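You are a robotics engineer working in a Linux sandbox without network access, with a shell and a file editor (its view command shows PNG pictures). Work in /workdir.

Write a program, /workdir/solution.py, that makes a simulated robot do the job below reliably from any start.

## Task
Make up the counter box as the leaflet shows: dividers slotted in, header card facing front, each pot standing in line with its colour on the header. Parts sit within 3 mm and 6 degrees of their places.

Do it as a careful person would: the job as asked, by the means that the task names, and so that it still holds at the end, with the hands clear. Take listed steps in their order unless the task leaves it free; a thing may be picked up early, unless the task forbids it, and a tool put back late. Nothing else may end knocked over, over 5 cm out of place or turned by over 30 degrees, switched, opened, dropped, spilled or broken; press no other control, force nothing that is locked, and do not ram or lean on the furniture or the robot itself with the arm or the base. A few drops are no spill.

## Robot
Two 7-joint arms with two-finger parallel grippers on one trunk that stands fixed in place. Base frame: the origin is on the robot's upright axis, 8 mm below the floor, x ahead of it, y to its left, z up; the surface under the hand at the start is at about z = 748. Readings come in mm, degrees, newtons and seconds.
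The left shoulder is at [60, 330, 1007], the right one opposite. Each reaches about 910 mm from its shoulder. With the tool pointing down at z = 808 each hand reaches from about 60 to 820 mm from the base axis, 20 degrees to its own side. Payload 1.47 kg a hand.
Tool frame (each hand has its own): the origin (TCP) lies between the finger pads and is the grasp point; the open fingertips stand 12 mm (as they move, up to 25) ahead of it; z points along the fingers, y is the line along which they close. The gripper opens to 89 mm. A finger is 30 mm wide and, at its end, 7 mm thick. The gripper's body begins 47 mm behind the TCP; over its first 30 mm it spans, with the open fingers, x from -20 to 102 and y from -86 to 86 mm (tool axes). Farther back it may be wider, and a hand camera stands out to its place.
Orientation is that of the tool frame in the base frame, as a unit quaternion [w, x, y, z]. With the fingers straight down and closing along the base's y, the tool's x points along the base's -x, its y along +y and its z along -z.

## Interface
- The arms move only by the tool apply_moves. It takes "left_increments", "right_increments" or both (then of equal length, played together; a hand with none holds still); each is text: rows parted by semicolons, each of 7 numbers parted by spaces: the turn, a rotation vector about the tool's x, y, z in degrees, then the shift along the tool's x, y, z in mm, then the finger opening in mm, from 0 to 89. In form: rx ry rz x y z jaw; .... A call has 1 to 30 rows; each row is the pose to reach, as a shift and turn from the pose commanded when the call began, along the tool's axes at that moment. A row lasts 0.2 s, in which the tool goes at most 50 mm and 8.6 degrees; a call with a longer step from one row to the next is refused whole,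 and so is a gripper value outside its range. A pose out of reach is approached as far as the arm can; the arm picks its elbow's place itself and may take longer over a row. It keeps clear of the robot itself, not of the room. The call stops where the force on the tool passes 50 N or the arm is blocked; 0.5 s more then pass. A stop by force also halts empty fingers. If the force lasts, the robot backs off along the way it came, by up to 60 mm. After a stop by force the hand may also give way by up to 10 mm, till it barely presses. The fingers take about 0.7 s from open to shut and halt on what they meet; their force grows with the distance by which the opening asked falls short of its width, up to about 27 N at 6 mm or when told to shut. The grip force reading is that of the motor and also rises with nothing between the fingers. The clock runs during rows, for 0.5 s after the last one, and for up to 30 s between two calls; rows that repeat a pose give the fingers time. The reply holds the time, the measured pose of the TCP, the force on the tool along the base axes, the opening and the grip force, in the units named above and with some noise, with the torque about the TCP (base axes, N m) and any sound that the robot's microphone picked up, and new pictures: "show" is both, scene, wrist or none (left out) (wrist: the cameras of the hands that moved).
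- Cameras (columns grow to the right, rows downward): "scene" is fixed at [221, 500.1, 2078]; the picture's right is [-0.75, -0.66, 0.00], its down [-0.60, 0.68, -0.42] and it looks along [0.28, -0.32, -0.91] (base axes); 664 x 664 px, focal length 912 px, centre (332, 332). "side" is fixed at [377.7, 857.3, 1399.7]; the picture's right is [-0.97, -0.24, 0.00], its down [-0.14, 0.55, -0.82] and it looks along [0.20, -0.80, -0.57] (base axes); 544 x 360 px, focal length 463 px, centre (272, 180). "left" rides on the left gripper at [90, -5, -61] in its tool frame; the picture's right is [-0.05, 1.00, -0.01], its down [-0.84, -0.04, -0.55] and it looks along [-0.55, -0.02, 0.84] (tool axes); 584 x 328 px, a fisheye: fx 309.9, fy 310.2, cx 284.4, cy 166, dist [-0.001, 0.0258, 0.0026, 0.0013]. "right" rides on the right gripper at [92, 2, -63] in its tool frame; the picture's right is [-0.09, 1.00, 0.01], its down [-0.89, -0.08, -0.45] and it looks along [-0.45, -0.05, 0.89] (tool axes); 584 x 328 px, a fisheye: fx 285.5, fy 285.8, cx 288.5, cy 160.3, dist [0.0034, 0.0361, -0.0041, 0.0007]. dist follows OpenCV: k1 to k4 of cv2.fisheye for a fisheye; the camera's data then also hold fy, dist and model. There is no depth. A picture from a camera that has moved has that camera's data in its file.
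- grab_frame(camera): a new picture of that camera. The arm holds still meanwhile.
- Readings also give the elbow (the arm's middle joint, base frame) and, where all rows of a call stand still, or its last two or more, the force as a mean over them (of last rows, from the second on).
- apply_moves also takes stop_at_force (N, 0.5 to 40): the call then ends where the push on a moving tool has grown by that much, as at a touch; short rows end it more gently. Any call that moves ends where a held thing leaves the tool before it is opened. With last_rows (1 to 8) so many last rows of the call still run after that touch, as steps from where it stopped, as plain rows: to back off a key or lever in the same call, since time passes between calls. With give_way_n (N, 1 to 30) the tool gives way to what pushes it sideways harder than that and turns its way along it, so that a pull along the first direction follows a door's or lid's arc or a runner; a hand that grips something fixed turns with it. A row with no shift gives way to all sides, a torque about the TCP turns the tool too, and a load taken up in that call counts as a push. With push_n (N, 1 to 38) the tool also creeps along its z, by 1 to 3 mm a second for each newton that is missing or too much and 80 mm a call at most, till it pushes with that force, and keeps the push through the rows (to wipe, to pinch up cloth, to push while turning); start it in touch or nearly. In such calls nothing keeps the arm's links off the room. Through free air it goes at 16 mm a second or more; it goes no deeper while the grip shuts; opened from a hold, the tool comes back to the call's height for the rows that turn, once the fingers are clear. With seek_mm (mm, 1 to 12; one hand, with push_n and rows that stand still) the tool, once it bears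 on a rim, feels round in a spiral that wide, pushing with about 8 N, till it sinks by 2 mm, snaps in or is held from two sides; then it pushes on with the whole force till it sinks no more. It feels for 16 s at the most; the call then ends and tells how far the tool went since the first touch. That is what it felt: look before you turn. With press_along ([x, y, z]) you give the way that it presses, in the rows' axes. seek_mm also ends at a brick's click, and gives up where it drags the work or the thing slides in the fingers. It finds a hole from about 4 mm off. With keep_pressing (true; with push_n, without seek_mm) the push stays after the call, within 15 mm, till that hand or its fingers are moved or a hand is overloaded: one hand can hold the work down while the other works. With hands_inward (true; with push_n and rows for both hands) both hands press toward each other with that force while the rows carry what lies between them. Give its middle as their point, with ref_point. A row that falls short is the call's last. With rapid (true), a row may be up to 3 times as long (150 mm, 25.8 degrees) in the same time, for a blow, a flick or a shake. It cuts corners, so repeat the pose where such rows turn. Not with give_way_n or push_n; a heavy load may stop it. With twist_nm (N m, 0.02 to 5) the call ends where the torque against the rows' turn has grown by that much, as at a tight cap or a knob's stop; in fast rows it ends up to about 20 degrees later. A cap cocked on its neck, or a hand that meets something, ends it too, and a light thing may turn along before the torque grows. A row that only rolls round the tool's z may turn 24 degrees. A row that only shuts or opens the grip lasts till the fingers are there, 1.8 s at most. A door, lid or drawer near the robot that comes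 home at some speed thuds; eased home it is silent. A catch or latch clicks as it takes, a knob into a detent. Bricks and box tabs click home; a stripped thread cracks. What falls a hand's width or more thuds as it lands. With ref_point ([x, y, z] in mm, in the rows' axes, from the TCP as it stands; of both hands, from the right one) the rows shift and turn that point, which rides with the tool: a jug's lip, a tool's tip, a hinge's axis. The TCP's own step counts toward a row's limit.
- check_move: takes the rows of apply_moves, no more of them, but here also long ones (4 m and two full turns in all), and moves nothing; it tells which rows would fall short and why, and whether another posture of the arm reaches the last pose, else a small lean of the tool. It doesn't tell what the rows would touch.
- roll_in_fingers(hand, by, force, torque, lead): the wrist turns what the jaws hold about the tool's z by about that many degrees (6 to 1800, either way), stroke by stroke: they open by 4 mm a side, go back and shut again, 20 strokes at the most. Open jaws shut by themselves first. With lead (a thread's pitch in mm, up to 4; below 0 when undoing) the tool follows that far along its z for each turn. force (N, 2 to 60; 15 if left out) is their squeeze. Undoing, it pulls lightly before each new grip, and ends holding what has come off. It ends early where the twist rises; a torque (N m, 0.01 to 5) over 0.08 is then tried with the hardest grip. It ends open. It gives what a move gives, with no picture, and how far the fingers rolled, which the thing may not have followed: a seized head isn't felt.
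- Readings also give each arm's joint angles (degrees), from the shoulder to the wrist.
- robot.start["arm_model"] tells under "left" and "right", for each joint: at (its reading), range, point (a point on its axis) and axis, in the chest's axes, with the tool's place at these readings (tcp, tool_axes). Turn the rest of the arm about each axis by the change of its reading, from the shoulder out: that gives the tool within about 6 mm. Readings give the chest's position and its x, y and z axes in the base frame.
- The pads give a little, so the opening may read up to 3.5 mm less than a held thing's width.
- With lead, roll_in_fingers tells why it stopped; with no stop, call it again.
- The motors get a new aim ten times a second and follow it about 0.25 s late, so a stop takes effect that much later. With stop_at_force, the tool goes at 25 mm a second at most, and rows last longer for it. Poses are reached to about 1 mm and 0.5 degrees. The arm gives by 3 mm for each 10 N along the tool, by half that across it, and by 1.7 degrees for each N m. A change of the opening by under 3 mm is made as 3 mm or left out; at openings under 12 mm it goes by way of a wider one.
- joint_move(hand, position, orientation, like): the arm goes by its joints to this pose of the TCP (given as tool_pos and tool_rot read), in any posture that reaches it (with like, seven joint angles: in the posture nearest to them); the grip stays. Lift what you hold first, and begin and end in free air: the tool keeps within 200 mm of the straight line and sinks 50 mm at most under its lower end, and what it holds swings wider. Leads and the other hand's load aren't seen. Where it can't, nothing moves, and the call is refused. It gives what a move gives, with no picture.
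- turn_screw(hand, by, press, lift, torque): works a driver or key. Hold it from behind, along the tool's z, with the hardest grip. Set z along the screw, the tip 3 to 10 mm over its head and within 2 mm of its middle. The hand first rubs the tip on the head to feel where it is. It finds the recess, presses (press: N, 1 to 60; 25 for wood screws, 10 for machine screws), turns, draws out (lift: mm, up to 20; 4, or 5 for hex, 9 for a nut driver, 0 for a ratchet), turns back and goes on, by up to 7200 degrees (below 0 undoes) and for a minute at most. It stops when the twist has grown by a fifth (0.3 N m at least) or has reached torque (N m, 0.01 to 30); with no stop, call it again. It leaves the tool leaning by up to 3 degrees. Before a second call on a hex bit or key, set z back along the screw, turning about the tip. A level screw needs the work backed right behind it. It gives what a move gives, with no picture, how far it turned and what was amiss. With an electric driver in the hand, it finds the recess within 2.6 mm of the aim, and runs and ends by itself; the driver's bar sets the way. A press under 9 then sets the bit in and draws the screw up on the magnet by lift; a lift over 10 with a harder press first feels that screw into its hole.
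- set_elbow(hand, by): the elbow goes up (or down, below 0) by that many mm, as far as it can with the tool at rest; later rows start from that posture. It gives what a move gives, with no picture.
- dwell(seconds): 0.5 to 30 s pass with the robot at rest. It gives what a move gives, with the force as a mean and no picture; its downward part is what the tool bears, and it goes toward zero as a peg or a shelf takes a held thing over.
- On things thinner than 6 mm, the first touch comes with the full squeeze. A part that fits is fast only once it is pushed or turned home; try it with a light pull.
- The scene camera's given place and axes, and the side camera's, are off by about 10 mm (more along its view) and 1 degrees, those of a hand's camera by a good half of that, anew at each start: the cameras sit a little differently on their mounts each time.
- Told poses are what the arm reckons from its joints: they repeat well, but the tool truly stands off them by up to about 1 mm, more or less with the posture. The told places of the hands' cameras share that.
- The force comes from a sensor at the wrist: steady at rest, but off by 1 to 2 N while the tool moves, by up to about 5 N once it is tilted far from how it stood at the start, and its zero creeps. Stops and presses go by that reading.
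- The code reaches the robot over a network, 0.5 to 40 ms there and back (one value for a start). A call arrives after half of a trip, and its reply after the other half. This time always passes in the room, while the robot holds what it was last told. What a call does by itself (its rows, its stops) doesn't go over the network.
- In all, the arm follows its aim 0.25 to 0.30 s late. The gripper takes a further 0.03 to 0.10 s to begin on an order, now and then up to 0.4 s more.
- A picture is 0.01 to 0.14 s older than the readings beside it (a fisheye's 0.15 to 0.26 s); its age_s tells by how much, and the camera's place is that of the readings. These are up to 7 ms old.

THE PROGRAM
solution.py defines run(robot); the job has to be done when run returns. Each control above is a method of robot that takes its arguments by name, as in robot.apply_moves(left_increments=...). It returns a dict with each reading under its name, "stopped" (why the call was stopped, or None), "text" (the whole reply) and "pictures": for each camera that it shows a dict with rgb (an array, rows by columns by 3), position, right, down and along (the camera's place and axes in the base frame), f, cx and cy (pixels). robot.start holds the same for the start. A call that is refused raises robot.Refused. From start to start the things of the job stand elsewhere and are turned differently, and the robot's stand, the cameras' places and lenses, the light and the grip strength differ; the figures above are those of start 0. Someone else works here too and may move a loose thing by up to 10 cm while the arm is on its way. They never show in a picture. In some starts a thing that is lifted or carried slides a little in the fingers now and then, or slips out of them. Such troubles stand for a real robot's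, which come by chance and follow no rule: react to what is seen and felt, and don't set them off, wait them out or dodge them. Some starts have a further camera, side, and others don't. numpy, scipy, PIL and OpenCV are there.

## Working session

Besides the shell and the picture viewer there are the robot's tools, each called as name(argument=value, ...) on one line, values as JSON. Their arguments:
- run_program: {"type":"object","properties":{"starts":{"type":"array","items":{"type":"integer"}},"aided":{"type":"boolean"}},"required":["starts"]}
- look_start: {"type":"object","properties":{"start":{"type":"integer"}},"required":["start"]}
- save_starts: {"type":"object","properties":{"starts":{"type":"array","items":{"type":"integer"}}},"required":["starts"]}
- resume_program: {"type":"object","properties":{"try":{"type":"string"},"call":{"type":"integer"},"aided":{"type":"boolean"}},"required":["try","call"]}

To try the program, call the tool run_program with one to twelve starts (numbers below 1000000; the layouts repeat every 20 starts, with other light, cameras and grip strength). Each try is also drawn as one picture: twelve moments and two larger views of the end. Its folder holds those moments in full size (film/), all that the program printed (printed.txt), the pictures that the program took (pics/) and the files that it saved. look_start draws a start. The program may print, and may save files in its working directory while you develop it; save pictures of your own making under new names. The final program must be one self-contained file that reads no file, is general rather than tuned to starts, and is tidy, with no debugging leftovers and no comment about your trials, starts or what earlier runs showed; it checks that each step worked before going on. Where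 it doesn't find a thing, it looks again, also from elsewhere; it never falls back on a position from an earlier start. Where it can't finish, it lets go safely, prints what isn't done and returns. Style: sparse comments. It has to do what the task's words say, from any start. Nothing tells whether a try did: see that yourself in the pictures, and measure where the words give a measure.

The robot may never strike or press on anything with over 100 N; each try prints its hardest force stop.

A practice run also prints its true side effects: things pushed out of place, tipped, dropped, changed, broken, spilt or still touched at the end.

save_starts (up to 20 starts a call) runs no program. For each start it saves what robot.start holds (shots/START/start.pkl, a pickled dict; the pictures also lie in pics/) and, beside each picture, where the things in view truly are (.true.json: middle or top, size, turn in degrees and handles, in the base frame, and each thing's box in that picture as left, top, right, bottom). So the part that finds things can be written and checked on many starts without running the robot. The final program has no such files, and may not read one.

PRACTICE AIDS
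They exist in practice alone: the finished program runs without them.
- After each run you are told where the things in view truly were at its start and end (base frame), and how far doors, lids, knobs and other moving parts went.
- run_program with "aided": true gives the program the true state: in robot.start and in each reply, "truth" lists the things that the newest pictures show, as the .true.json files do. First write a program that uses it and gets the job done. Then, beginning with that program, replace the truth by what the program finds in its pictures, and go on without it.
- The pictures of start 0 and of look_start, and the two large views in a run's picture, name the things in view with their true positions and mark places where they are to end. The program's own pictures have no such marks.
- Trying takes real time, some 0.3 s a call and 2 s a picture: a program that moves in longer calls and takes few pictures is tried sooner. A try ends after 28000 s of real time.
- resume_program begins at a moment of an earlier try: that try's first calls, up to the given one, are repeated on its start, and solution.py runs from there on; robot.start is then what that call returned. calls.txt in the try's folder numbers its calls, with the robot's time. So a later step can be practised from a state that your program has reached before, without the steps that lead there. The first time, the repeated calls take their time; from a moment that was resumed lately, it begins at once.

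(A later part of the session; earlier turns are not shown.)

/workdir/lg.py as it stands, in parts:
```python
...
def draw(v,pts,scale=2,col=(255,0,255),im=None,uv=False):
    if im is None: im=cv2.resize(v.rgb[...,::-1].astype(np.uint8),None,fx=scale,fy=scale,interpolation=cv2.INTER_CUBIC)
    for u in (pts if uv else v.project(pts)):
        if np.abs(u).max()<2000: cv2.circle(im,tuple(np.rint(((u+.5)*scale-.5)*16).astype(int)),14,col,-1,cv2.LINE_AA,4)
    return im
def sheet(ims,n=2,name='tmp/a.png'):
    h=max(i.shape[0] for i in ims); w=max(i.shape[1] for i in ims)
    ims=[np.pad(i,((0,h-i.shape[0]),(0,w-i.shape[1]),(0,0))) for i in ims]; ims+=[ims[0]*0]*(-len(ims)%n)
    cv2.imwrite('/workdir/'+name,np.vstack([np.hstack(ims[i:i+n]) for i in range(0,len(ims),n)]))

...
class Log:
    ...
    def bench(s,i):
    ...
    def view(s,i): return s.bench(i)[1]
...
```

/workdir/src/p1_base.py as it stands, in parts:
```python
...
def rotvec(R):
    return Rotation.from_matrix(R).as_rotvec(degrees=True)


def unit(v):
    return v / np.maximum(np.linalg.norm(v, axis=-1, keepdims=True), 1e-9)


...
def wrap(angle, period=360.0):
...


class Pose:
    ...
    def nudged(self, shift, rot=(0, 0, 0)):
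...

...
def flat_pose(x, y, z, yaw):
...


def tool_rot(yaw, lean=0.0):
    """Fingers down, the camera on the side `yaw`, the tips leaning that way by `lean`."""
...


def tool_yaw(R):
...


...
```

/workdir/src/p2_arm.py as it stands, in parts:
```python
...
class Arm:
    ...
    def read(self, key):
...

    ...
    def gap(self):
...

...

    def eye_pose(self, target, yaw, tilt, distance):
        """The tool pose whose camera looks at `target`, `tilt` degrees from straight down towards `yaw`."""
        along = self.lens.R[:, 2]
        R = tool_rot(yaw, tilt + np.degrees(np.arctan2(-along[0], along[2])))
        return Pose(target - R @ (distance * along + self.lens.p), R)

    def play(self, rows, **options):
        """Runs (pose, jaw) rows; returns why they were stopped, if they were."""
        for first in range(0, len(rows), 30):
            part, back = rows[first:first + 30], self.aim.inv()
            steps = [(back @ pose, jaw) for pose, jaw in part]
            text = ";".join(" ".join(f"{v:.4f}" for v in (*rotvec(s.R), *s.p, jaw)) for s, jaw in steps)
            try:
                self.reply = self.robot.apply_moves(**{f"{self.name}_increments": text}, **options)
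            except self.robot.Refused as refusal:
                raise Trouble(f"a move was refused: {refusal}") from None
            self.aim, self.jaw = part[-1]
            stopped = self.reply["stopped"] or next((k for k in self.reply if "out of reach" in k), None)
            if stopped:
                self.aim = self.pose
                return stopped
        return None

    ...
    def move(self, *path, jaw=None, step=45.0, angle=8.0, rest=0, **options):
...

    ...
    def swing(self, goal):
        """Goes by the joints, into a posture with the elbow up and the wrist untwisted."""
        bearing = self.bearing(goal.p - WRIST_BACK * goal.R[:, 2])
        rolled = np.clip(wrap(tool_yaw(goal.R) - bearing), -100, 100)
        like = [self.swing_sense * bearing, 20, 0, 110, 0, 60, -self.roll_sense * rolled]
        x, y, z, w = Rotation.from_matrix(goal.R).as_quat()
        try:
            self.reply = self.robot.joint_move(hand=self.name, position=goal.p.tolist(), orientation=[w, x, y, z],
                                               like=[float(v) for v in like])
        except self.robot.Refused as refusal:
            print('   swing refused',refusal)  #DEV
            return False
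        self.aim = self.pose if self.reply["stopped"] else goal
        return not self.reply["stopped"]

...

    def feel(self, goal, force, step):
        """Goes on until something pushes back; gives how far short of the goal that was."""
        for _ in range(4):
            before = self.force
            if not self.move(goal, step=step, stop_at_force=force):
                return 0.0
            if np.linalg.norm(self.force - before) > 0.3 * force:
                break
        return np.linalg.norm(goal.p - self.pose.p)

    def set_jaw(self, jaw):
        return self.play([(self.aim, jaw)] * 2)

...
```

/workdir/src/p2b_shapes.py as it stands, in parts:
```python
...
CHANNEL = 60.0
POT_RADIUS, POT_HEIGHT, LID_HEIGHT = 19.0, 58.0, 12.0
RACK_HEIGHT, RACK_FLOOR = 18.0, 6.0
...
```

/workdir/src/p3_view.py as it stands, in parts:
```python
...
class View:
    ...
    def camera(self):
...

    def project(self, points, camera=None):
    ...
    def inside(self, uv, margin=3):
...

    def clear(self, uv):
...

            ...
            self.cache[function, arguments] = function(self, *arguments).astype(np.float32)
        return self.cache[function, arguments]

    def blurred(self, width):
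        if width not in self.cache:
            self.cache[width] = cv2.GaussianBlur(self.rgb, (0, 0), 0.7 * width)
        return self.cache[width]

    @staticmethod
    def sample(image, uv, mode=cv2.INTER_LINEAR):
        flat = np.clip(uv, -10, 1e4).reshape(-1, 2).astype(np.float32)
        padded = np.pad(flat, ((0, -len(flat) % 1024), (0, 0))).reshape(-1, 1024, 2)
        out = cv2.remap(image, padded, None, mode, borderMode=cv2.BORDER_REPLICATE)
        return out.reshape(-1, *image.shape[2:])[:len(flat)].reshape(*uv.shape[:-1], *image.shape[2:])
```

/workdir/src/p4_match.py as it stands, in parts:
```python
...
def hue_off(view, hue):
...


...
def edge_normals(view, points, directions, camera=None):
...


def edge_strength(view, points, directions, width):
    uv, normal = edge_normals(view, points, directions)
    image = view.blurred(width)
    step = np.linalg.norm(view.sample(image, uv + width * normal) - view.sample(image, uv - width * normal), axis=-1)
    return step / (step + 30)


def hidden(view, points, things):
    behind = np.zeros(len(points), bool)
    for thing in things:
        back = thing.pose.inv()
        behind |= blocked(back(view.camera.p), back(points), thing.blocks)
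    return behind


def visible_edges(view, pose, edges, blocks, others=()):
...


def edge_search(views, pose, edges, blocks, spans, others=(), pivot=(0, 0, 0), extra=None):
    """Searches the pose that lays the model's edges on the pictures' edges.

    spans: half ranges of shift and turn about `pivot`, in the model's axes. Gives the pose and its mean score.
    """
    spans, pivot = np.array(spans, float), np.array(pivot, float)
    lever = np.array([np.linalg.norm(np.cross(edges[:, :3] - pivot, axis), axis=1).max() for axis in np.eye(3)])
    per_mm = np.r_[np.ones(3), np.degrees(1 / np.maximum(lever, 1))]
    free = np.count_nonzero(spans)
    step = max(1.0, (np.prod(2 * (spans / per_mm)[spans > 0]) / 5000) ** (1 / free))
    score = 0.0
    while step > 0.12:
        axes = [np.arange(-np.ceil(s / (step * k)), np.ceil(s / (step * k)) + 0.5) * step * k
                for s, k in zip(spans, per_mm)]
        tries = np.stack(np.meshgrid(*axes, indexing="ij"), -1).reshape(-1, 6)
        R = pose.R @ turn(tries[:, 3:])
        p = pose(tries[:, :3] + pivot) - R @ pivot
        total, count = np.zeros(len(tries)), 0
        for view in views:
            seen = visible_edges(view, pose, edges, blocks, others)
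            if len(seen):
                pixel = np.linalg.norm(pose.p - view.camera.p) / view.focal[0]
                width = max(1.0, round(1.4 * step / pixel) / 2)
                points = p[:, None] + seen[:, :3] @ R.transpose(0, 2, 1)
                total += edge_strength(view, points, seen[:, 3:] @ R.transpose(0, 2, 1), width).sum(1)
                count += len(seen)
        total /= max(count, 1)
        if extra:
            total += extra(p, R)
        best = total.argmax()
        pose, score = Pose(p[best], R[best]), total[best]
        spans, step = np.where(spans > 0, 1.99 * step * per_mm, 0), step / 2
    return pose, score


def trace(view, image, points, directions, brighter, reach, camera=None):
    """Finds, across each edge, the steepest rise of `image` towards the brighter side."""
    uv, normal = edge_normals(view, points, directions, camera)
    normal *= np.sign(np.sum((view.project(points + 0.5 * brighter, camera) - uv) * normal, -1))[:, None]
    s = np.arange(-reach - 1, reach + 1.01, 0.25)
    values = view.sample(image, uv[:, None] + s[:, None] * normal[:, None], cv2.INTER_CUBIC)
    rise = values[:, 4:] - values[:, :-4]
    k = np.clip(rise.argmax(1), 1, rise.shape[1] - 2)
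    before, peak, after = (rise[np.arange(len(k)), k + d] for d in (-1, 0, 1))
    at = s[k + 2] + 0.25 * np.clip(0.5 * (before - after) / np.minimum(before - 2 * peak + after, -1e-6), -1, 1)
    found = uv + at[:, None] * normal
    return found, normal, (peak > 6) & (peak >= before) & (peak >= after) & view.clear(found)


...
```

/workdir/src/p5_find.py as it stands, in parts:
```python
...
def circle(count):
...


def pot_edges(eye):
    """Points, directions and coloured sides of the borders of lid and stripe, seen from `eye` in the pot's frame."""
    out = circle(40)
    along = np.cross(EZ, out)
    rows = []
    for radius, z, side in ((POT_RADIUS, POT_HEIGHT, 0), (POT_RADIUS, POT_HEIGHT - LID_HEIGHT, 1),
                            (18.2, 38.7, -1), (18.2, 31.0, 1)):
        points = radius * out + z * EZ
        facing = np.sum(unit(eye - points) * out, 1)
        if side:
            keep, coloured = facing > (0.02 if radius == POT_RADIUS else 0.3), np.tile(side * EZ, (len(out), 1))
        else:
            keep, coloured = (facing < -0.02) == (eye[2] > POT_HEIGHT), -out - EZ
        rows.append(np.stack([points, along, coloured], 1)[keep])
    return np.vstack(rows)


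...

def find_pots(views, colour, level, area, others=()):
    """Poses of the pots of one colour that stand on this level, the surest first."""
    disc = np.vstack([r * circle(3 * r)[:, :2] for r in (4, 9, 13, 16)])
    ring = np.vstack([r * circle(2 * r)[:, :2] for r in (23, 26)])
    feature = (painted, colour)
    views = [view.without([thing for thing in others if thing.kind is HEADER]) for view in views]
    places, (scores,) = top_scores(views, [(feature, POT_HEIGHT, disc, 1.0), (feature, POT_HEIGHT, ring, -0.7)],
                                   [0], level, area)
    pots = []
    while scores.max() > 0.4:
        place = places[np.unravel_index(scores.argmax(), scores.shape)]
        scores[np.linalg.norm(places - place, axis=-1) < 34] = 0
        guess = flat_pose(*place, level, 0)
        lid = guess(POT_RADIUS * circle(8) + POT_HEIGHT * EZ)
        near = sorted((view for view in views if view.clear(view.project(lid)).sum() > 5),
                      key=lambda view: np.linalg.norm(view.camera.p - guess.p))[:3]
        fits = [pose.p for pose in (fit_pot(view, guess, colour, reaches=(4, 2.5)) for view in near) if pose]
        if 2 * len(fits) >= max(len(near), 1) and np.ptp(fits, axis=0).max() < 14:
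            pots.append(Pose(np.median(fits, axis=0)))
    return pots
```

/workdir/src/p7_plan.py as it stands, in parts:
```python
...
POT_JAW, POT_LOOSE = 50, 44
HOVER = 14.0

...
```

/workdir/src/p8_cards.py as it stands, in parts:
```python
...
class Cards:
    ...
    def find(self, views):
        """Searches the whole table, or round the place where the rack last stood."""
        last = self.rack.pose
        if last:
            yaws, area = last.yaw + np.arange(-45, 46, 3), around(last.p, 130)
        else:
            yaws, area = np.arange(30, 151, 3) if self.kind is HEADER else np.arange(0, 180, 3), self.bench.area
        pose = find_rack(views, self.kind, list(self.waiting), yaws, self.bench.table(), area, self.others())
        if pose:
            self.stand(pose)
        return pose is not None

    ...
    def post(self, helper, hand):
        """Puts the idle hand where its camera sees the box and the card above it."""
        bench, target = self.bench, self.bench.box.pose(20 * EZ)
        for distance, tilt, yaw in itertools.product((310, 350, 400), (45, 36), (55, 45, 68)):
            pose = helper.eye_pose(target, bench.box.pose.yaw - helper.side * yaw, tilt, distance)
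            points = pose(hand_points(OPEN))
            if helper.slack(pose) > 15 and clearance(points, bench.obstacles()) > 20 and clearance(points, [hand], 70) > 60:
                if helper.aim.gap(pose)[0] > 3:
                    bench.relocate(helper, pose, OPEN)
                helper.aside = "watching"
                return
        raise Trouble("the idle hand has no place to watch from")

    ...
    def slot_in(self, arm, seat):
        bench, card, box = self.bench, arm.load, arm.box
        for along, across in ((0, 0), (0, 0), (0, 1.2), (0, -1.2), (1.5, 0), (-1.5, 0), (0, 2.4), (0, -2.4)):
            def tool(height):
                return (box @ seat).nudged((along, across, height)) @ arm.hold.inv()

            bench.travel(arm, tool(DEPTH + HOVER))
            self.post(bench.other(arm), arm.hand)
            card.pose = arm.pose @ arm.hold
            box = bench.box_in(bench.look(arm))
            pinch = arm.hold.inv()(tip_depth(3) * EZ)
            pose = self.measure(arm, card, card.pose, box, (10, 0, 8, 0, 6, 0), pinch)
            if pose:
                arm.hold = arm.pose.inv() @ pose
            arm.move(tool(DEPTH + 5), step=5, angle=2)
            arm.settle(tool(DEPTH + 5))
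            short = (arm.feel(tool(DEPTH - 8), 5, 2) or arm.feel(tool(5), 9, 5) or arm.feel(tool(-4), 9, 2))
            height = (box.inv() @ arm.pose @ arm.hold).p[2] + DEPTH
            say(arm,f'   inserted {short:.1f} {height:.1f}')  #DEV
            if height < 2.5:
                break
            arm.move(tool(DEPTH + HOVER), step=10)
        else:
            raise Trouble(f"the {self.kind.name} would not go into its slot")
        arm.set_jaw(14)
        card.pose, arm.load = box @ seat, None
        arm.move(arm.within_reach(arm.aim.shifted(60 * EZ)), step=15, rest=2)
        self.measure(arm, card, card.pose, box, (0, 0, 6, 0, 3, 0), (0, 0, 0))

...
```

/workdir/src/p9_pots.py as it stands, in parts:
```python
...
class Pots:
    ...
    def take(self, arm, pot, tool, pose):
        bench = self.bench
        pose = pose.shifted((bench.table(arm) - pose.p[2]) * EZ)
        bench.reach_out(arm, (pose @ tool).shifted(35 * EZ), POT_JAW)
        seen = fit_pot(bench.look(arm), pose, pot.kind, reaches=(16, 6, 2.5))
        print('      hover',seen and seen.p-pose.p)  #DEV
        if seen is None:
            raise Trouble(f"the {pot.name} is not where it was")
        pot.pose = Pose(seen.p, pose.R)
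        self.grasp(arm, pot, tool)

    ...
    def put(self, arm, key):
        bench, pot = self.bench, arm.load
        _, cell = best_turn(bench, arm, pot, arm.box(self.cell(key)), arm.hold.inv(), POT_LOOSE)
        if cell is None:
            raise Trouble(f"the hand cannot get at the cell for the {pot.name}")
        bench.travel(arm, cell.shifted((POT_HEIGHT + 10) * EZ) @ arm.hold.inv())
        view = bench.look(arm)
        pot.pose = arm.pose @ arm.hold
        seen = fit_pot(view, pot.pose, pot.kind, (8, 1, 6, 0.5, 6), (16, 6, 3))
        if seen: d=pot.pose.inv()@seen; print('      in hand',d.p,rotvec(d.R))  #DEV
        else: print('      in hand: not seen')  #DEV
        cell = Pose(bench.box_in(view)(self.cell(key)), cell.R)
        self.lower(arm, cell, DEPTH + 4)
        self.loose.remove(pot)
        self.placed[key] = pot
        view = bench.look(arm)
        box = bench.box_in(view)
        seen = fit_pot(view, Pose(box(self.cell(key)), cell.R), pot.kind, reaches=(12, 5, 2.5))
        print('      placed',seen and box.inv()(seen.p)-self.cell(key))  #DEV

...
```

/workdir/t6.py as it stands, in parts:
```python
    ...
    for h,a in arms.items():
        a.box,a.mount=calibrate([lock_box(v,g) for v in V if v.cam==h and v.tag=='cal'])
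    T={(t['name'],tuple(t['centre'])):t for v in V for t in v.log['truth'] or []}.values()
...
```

View /workdir/tmp/a.png

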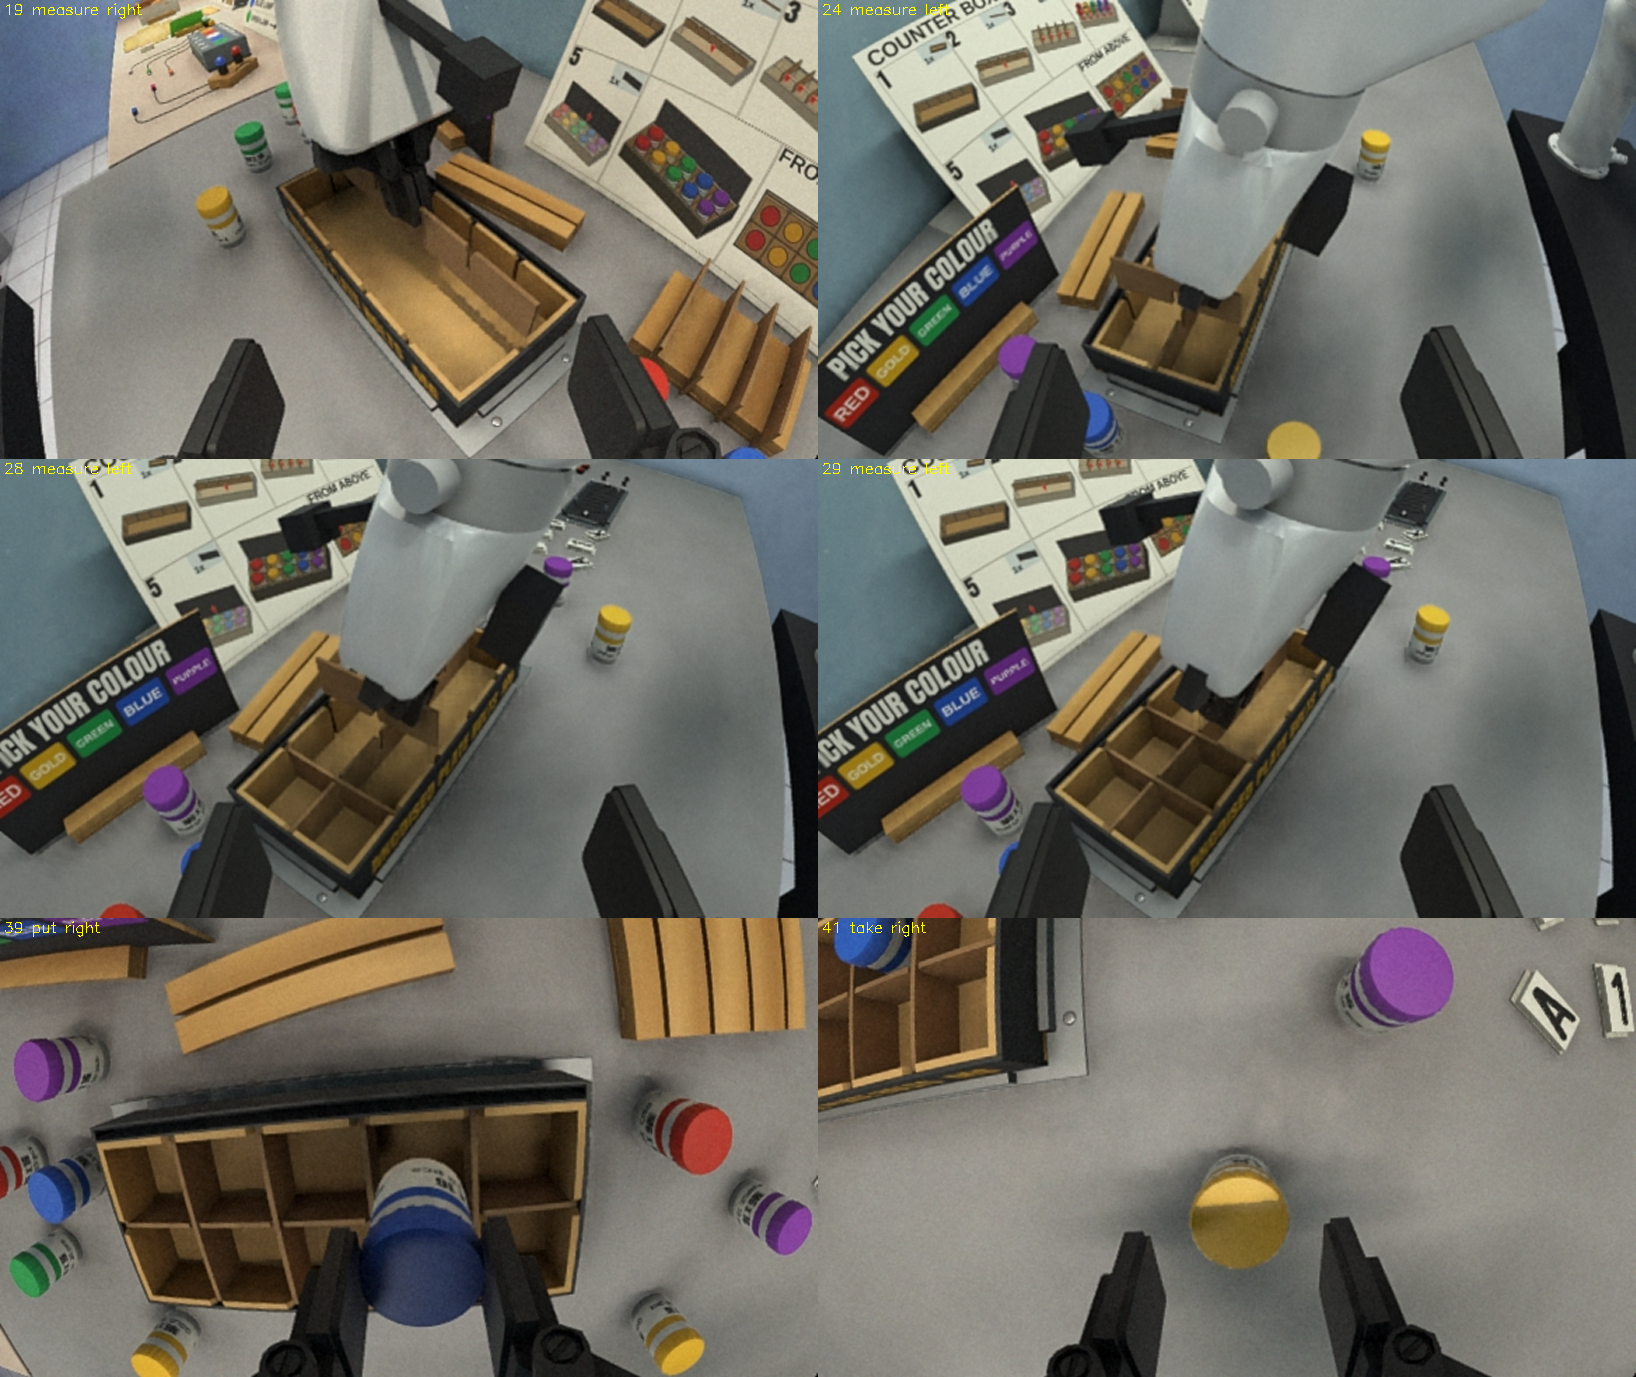

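```bash
cd /workdir && python - <<'EOF'
s=open('src/p4_match.py').read()
a=s.index("def edge_strength"); b=s.index("def hidden")
s=s[:a]+'''def edge_strength(view, points, directions, width, feature=None):
    """The change of colour across edges or, given a feature, its rise towards their right side."""
    uv, normal = edge_normals(view, points, directions)
    image = view.blurred(width, feature)
    step = view.sample(image, uv + width * normal) - view.sample(image, uv - width * normal)
    step = step if feature else np.linalg.norm(step, axis=-1)
    return step / (np.abs(step) + 30)


'''+s[b:]
s=s.replace("others=(), pivot=(0, 0, 0), extra=None):","others=(), pivot=(0, 0, 0), feature=None, finest=0.12):")
s=s.replace("while step > 0.12:","while step > finest:")
s=s.replace("                total += edge_strength(view, points, seen[:, 3:] @ R.transpose(0, 2, 1), width).sum(1)",
"                total += edge_strength(view, points, seen[:, 3:] @ R.transpose(0, 2, 1), width, feature).sum(1)")
s=s.replace('''        if extra:
            total += extra(p, R)
''','')
open('src/p4_match.py','w').write(s)
s=open('src/p3_view.py').read()
a=s.index("    def blurred"); b=s.index("    @staticmethod")
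s=s[:a]+'''    def blurred(self, width, feature=None):
        if (width, feature) not in self.cache:
            image = self.feature(*feature) if feature else self.rgb
            self.cache[width, feature] = cv2.GaussianBlur(image, (0, 0), 0.7 * width)
        return self.cache[width, feature]

'''+s[b:]
open('src/p3_view.py','w').write(s)
s=open('src/p5_find.py').read()
a=s.index("def pot_edges"); b=s.index("def find_pots")
s=s[:a]+'''def pot_edges(view, pose):
    """The borders of lid and stripe that face the camera, each running with the colour on its right."""
    eye, out = pose.inv()(view.camera.p), circle(40)
    rows = []
    for radius, z, side in ((POT_RADIUS, POT_HEIGHT, -1), (POT_RADIUS, POT_HEIGHT - LID_HEIGHT, 1),
                            (18.2, 38.7, -1), (18.2, 31.0, 1)):
        points = radius * out + z * EZ
        facing = np.sum(unit(eye - points) * out, 1)
        if z == POT_HEIGHT:
            keep, side = (facing < 0, 1) if eye[2] > z else (facing > 0, -1)
        else:
            keep = facing > (0 if radius == POT_RADIUS else 0.3)
        rows.append(np.hstack([points, side * np.cross(out, EZ)])[keep])
    return np.vstack(rows)


def fit_pot(view, guess, colour, spans=(6, 6, 0, 0, 0), others=()):
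    """Lays lid and stripe on the picture, within `spans` of shift and tilt about the lid; None if no pot is there."""
    feature, lid, spans = (tint, colour), POT_HEIGHT * EZ, np.array(spans, float)
    start, _ = edge_search([view], guess, pot_edges(view, guess), [], np.r_[spans, 0], others, lid, feature, 0.6)
    rows = visible_edges(view, start, pot_edges(view, start), [], others)
    if len(rows) < 12:
        return None
    found, normals, ok = trace(view, view.feature(*feature), start(rows[:, :3]), rows[:, 3:] @ start.R.T, None, 3)

    def placed(x):
        return start.nudged(lid + x[:3], (x[3], x[4], 0)).nudged(-lid)

    def misfit(x):
        return np.sum((view.project(placed(x)(rows[ok, :3])) - found[ok]) * normals[ok], 1)

    if ok.sum() < 12:
        return None
    x = least_squares(lambda x: np.r_[misfit(x), x / np.maximum(spans, 0.01)], np.zeros(5), loss="cauchy").x
    uv = view.project(placed(x)(np.vstack([r * circle(12) + lid for r in (7, 15)])))
    uv = uv[view.clear(uv)]
    filled = len(uv) > 6 and np.mean((view.sample(hue_off(view, HUES[colour]), uv) < 20)
                                     & (view.sample(view.sat, uv) > 0.2)) > 0.6
    return placed(x) if filled and (np.abs(misfit(x)) < 2).sum() > 0.6 * len(rows) else None


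'''+s[b:]
s=s.replace("fit_pot(view, guess, colour, reaches=(4, 2.5))","fit_pot(view, guess, colour)")
open('src/p5_find.py','w').write(s)
s=open('src/p4_match.py').read()
s=s.replace('''    normal *= np.sign(np.sum((view.project(points + 0.5 * brighter, camera) - uv) * normal, -1))[:, None]
''','''    if brighter is not None:
        normal *= np.sign(np.sum((view.project(points + 0.5 * brighter, camera) - uv) * normal, -1))[:, None]
''').replace('towards the brighter side."""','towards the brighter side (else the right)."""')
open('src/p4_match.py','w').write(s)
s=open('src/p2_arm.py').read()
a=s.index("    def feel"); b=s.index("    def set_jaw")
s=s[:a]+'''    def feel(self, goal, force, step):
        """Goes on until something pushes back; gives how far short of the goal that was."""
        stopped = self.move(goal, step=step, stop_at_force=force)
        return np.linalg.norm(goal.p - self.pose.p) if stopped else 0.0

'''+s[b:]
a=s.index("    def eye_pose"); b=s.index("    def play")
s=s[:a]+'''    def eye_pose(self, target, yaw, tilt, distance):
        """The tool pose whose camera looks at `target`, `tilt` degrees from straight down towards `yaw`."""
        along = self.lens.R[:, 2]
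        R = tool_rot(yaw, tilt + np.degrees(np.arctan2(-along[0], along[2])))
        return Pose(target - R @ (distance * along + self.lens.p), R)

'''+s[b:]
s=s.replace("np.clip(wrap(tool_yaw(goal.R) - bearing), -100, 100)","wrap(tool_yaw(goal.R) - bearing)")
open('src/p2_arm.py','w').write(s)
s=open('src/p7_plan.py').read()
s=s.replace("HOVER = 14.0","HOVER = 50.0")
open('src/p7_plan.py','w').write(s)
s=open('src/p8_cards.py').read()
s=s.replace('''self.bench.box.pose(20 * EZ)
        for distance, tilt, yaw in itertools.product((310, 350, 400), (45, 36), (55, 45, 68)):
            pose = helper.eye_pose(target, bench.box.pose.yaw - helper.side * yaw, tilt, distance)''',
'''self.bench.box.pose(45 * EZ)
        for distance, tilt, yaw in itertools.product((290, 330, 380), (68, 60), (125, 115, 135)):
            pose = helper.eye_pose(target, bench.box.pose.yaw + helper.side * yaw, -tilt, distance)''')
s=s.replace('''            if pose:
                arm.hold''','''            if pose and np.any(np.array(pose.gap(card.pose)) > 2.5):
                arm.hold''')
s=s.replace("if height < 2.5:","if height < 4:")
s=s.replace("arm.move(tool(DEPTH + 5), step=5, angle=2)","arm.move(tool(DEPTH + 5), step=12, angle=3)")
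open('src/p8_cards.py','w').write(s)
s=open('src/p9_pots.py').read()
s=s.replace("pose, pot.kind, reaches=(16, 6, 2.5))","pose, pot.kind, (12, 12, 0, 0, 0))")
s=s.replace("pot.kind, (8, 1, 6, 0.5, 6), (16, 6, 3))","pot.kind, (8, 1, 6, 0, 12))")
s=s.replace("pot.kind, reaches=(12, 5, 2.5))","pot.kind, (7, 7, 0, 0, 0))")
open('src/p9_pots.py','w').write(s)
EOF
cat > t9.py <<'EOF'
from lg import *
L=Log('009'); ims=[]
for i,c,sp in((38,'blue',(12,12,0,0,0)),(39,'blue',(8,1,6,0,12)),(40,'blue',(7,7,0,0,0)),(41,'gold',(12,12,0,0,0))):
    b,v=L.bench(i); pot=min((t for t in b.things if t.kind==c),key=lambda t:np.linalg.norm(t.pose.p-v.tool.p))
    g=v.tool@v.arm.hold if i==39 else pot.pose
    t=time.time(); f=fit_pot(v,g,c,sp); print(i,f and ((g.inv()@f).p,rotvec((g.inv()@f).R)),time.time()-t)
    q=f or g; im=draw(v,q(pot_edges(v,q)[:,:3]),3,(0,255,255)); ims.append(im[400:,650:1100])
    ims.append(cv2.resize(np.repeat((v.feature(tint,c)+60).clip(0,255).astype(np.uint8)[...,None],3,2),None,fx=3,fy=3)[400:,650:1100])
sheet(ims,4)
EOF
python t9.py; python t6.py 008_start14 2>&1 | tail -12
```

```text
38 (array([ 1.16, -0.95, -0.  ]), array([-0., -0.,  0.])) 0.0338742733001709
39 (array([-1.58, -0.26, -4.43]), array([-0. , -1.8, -0. ])) 0.17259573936462402
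40 (array([-0.57, -0.22, -0.  ]), array([-0., -0.,  0.])) 0.023506879806518555
41 None 0.02271103858947754
    self.f = self.fun_wrapped(xp_copy(self.x))
             ~~~~~~~~~~~~~~~~^^^^^^^^^^^^^^^^^
    return np.atleast_1d(self.fun(x))
                         ~~~~~~~~^^^
    return self.f(x, *self.args, **self.kwargs)
           ~~~~~~^^^^^^^^^^^^^^^^^^^^^^^^^^^^^^
  File "/workdir/src/p4_match.py", line 227, in misfit
    parts = [lock.misfit(box, lock.view.told.nudged(mount[:3] + slip[:3], mount[3:] + slip[3:]))
             ^^^^^^^^^^^
AttributeError: 'NoneType' object has no attribute 'misfit'
```

View /workdir/tmp/a.png

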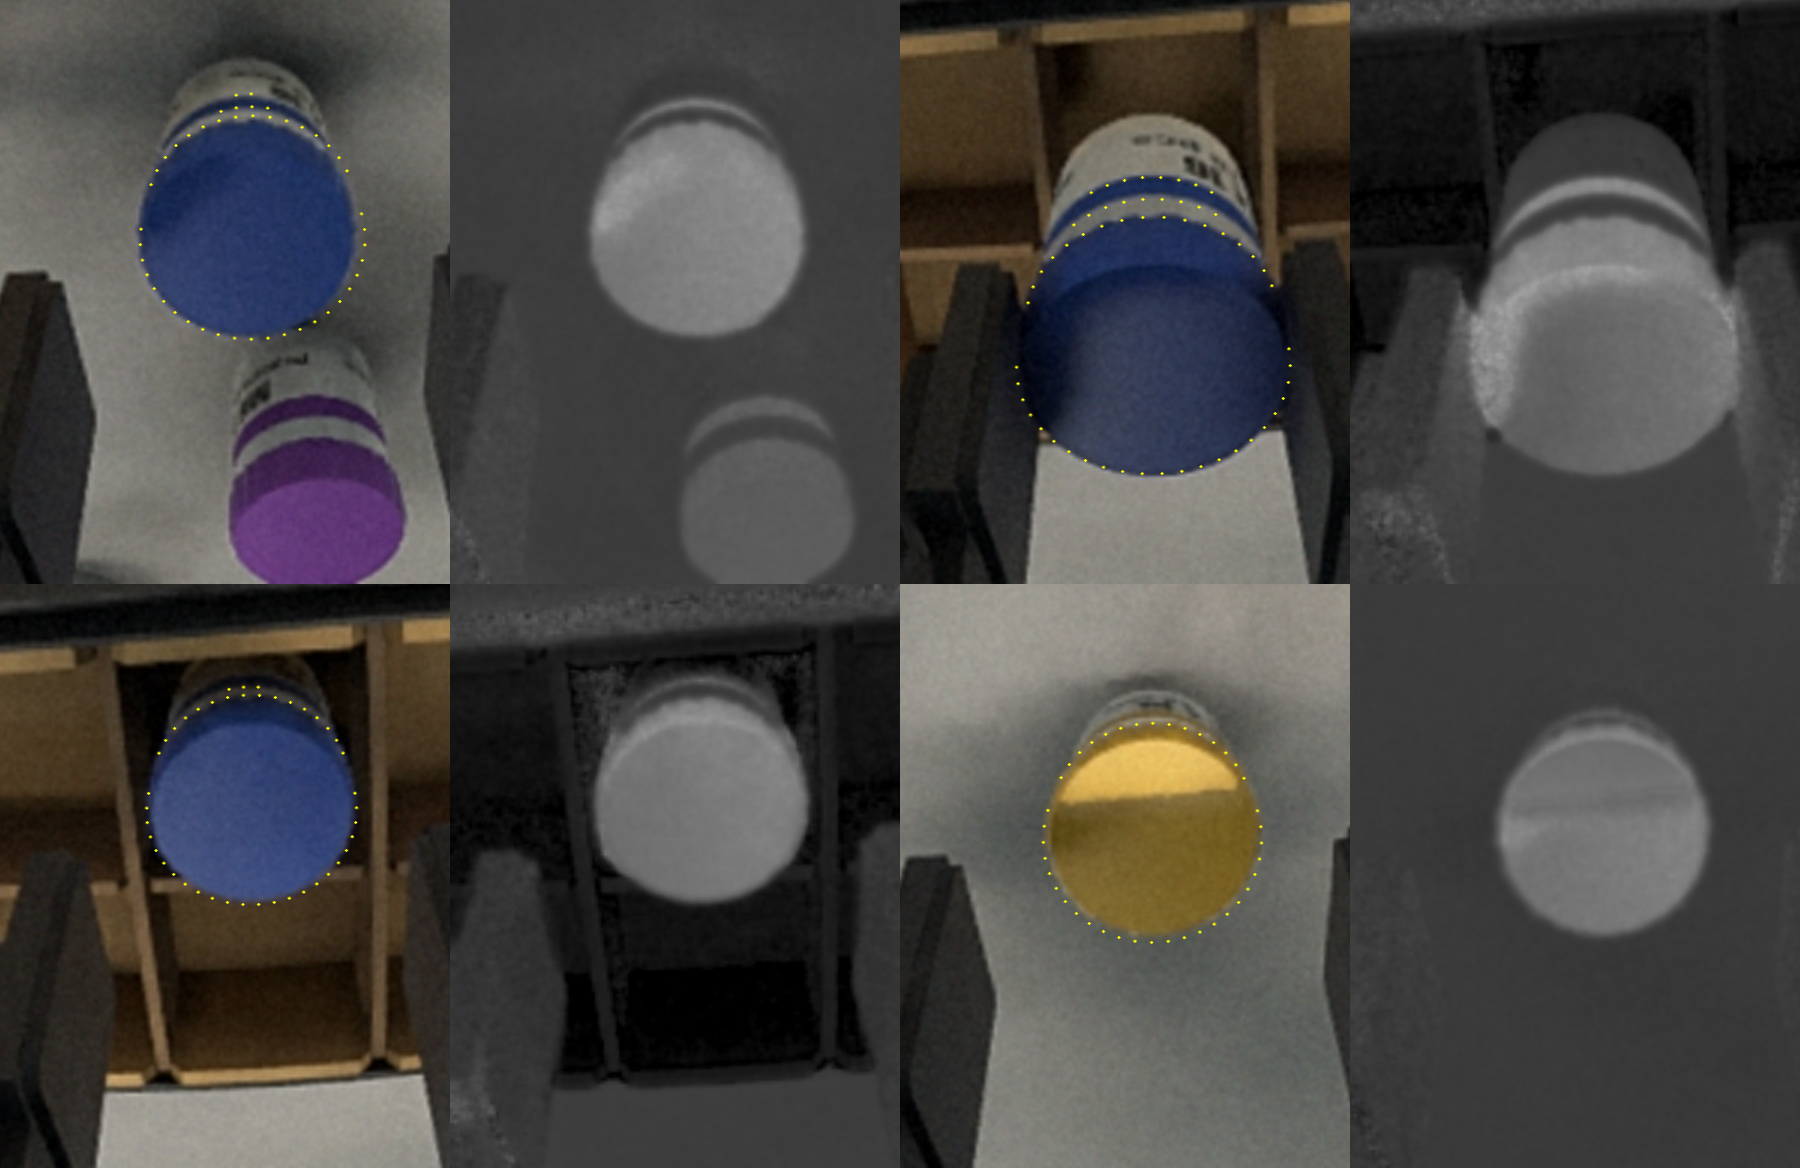

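```bash
cd /workdir && sed -i 's/lock_box(v,g)/lock_box(v,g,(14,7,3,2,1.5))/' t6.py && cat > t10.py <<'EOF'
from lg import *
L=Log('009'); S=[]
for i in list(range(0,18))+[21,22,38,39,40,41]:
    b,v=L.bench(i)
    for t in v.truth:
        if 'pot' not in t['name']: continue
        c=t['name'].split()[0]; P=flat_pose(*t['centre'][:2],t['centre'][2]-29+0.3,0); uv=v.project(P(POT_HEIGHT*EZ))
        if not v.inside(uv,30) or np.linalg.norm(P.p-v.camera.p)>400: continue
        P,_=edge_search([v],P,pot_edges(v,P),[],(3,3,0,0,0,0),(),POT_HEIGHT*EZ,(tint,c),0.3)
        rows=visible_edges(v,P,pot_edges(v,P),[])
        if len(rows)<30: continue
        f,n,ok=trace(v,v.feature(tint,c),P(rows[:,:3]),rows[:,3:],None,3)
        S.append((v,P,rows[ok,:3],f[ok],n[ok],np.array(t['centre'][:2])))
print(len(S))
def res(x):
    out=[]
    for k,(v,P,pts,f,n,c) in enumerate(S):
        q=pts.copy(); r=np.where(q[:,2]>40,x[0],x[1]); q[:,:2]=unit(q[:,:2])*r[:,None]
        q[:,2]=np.select([pts[:,2]>50,pts[:,2]>40,pts[:,2]>35],[x[2],x[3],x[4]],x[5]); q[:,:2]+=x[6+2*k:8+2*k]
        out.append(np.sum((v.project(P(q))-f)*n,1)); out.append((P.p[:2]+x[6+2*k:8+2*k]-c)/0.7)
    return np.concatenate(out)
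r=least_squares(res,np.r_[19,18.2,58,46,38.7,31,np.zeros(2*len(S))],loss='cauchy',f_scale=.5); print(r.x[:6],np.median(np.abs(r.fun)))
EOF
python t10.py
```

```text
51
[18.45 17.79 57.07 46.37 36.14 30.7 ] 0.1866111578940759
```

```bash
cd /workdir && python - <<'EOF'
s=open('src/p5_find.py').read()
a=s.index("    for radius, z, side in ((POT_RADIUS"); b=s.index("        rows.append(np.hstack([points, side")
s=s[:a]+'''    for radius, z, side, least in ((18.45, 57.2, -1, 0), (18.45, 46.3, 1, 0), (17.8, 36.5, -1, 0.3), (17.8, 30.7, 1, 0.3)):
        points = radius * out + z * EZ
        keep = np.sum(unit(eye - points) * out, 1) > least
        if not rows and eye[2] > z:
            keep, side = ~keep, 1
'''+s[b:]
open('src/p5_find.py','w').write(s)
s=open('src/p2b_shapes.py').read()
s=s.replace("POT_RADIUS, POT_HEIGHT, LID_HEIGHT = 19.0, 58.0, 12.0","POT_RADIUS, POT_HEIGHT = 19.0, 58.0")
open('src/p2b_shapes.py','w').write(s)
EOF
python t9.py; python t6.py 008_start14 2>&1 | tail -10
```

```text
38 (array([ 0.79, -0.02, -0.  ]), array([-0., -0.,  0.])) 0.027196645736694336
39 (array([-1.51, -0.44, -1.31]), array([-0.  ,  0.32, -0.  ])) 0.15415430068969727
40 (array([-0.94, -0.28,  0.  ]), array([ 0., -0.,  0.])) 0.022789716720581055
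41 (array([ 0.54, -0.33, -0.  ]), array([-0.,  0.,  0.])) 0.022778749465942383
red [ 609.22 -399.9 ] err [0.22 1.1 ] yaw 0.0 / -6 0.4
red [711.76  99.61] err [0.76 0.61] yaw 0.0 / -71. 0.4
gold [ 478.36 -346.02] err [1.36 1.98] yaw 0.0 / - 0.5
gold [646.71  60.83] err [ 0.71 -0.17] yaw 0.0 / 1 0.5
green [557.96 -20.13] err [ 0.96 -3.13] yaw 0.0 /  0.4
green [780.54  41.93] err [-0.46 -0.07] yaw 0.0 /  0.4
blue [683.25  17.07] err [ 1.25 -0.93] yaw 0.0 / 5 0.5
blue [ 608.38 -491.55] err [-2.62  0.45] yaw 0.0 / 0.5
purple [ 471.33 -481.75] err [1.33 2.25] yaw 0.0 / 0.5
purple [748.02 -23.54] err [-2.98 -0.54] yaw 0.0 / 0.5
```

run_program(starts=[0], aided=true)

```text
start 0: the program ran to its end; ended at 161 s after 106 calls; force stops 0; side effects: counter cross0 is still touched; picture: runs/010_start0/film.png
truly, at the start (base frame, mm): long divider middle [744.0, 78.0, 773.0], turned 95.0 degrees; short divider middle [727.0, -124.0, 773.0], turned -180.0 degrees; short divider middle [727.0, -160.0, 773.0], turned -180.0 degrees; short divider middle [727.0, -196.0, 773.0], turned -180.0 degrees; short divider middle [727.0, -232.0, 773.0], turned 180.0 degrees; header card middle [815.0, 257.0, 817.0], turned -106.0 degrees; red bolt pot middle [672.0, 351.0, 777.0], turned -114.0 degrees; red bolt pot middle [629.0, -125.0, 777.0], turned -72.0 degrees; gold bolt pot middle [464.0, -139.0, 777.0], turned -39.0 degrees; gold bolt pot middle [503.0, 254.0, 777.0], turned 1.0 degrees; green bolt pot middle [587.0, 354.0, 777.0], turned 60.0 degrees; green bolt pot middle [679.0, 426.0, 777.0], turned 136.0 degrees; blue bolt pot middle [623.0, -215.0, 777.0], turned 116.0 degrees; blue bolt pot middle [651.0, 275.0, 777.0], turned 168.0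 degrees; purple bolt pot middle [731.0, 248.0, 777.0], turned -164.0 degrees; purple bolt pot middle [550.0, -220.0, 777.0], turned -108.0 degrees
truly, at the end (base frame, mm): long divider middle [612.0, 84.0, 774.0], turned 86.0 degrees; short divider middle [618.0, 164.0, 866.0], turned 176.0 degrees; short divider middle [727.0, -160.0, 773.0], turned -180.0 degrees; short divider middle [727.0, -196.0, 773.0], turned -180.0 degrees; short divider middle [727.0, -232.0, 773.0], turned -180.0 degrees; header card middle [815.0, 257.0, 817.0], turned -106.0 degrees; red bolt pot middle [672.0, 351.0, 777.0], turned -114.0 degrees; red bolt pot middle [629.0, -125.0, 777.0], turned -72.0 degrees; gold bolt pot middle [464.0, -139.0, 777.0], turned -39.0 degrees; gold bolt pot middle [503.0, 254.0, 777.0], turned 1.0 degrees; green bolt pot middle [587.0, 354.0, 777.0], turned 60.0 degrees; green bolt pot middle [679.0, 426.0, 777.0], turned 136.0 degrees; blue bolt pot middle [623.0, -215.0, 777.0], turned 116.0 degrees; blue bolt pot middle [651.0, 275.0, 777.0], turned 168.0 degrees; purple bolt pot middle [731.0, 248.0, 777.0], turned -164.0 degrees; purple bolt pot middle [550.0, -220.0, 777.0], turned -108.0 degrees
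END Trouble('the idle hand has no place to watch from')
```

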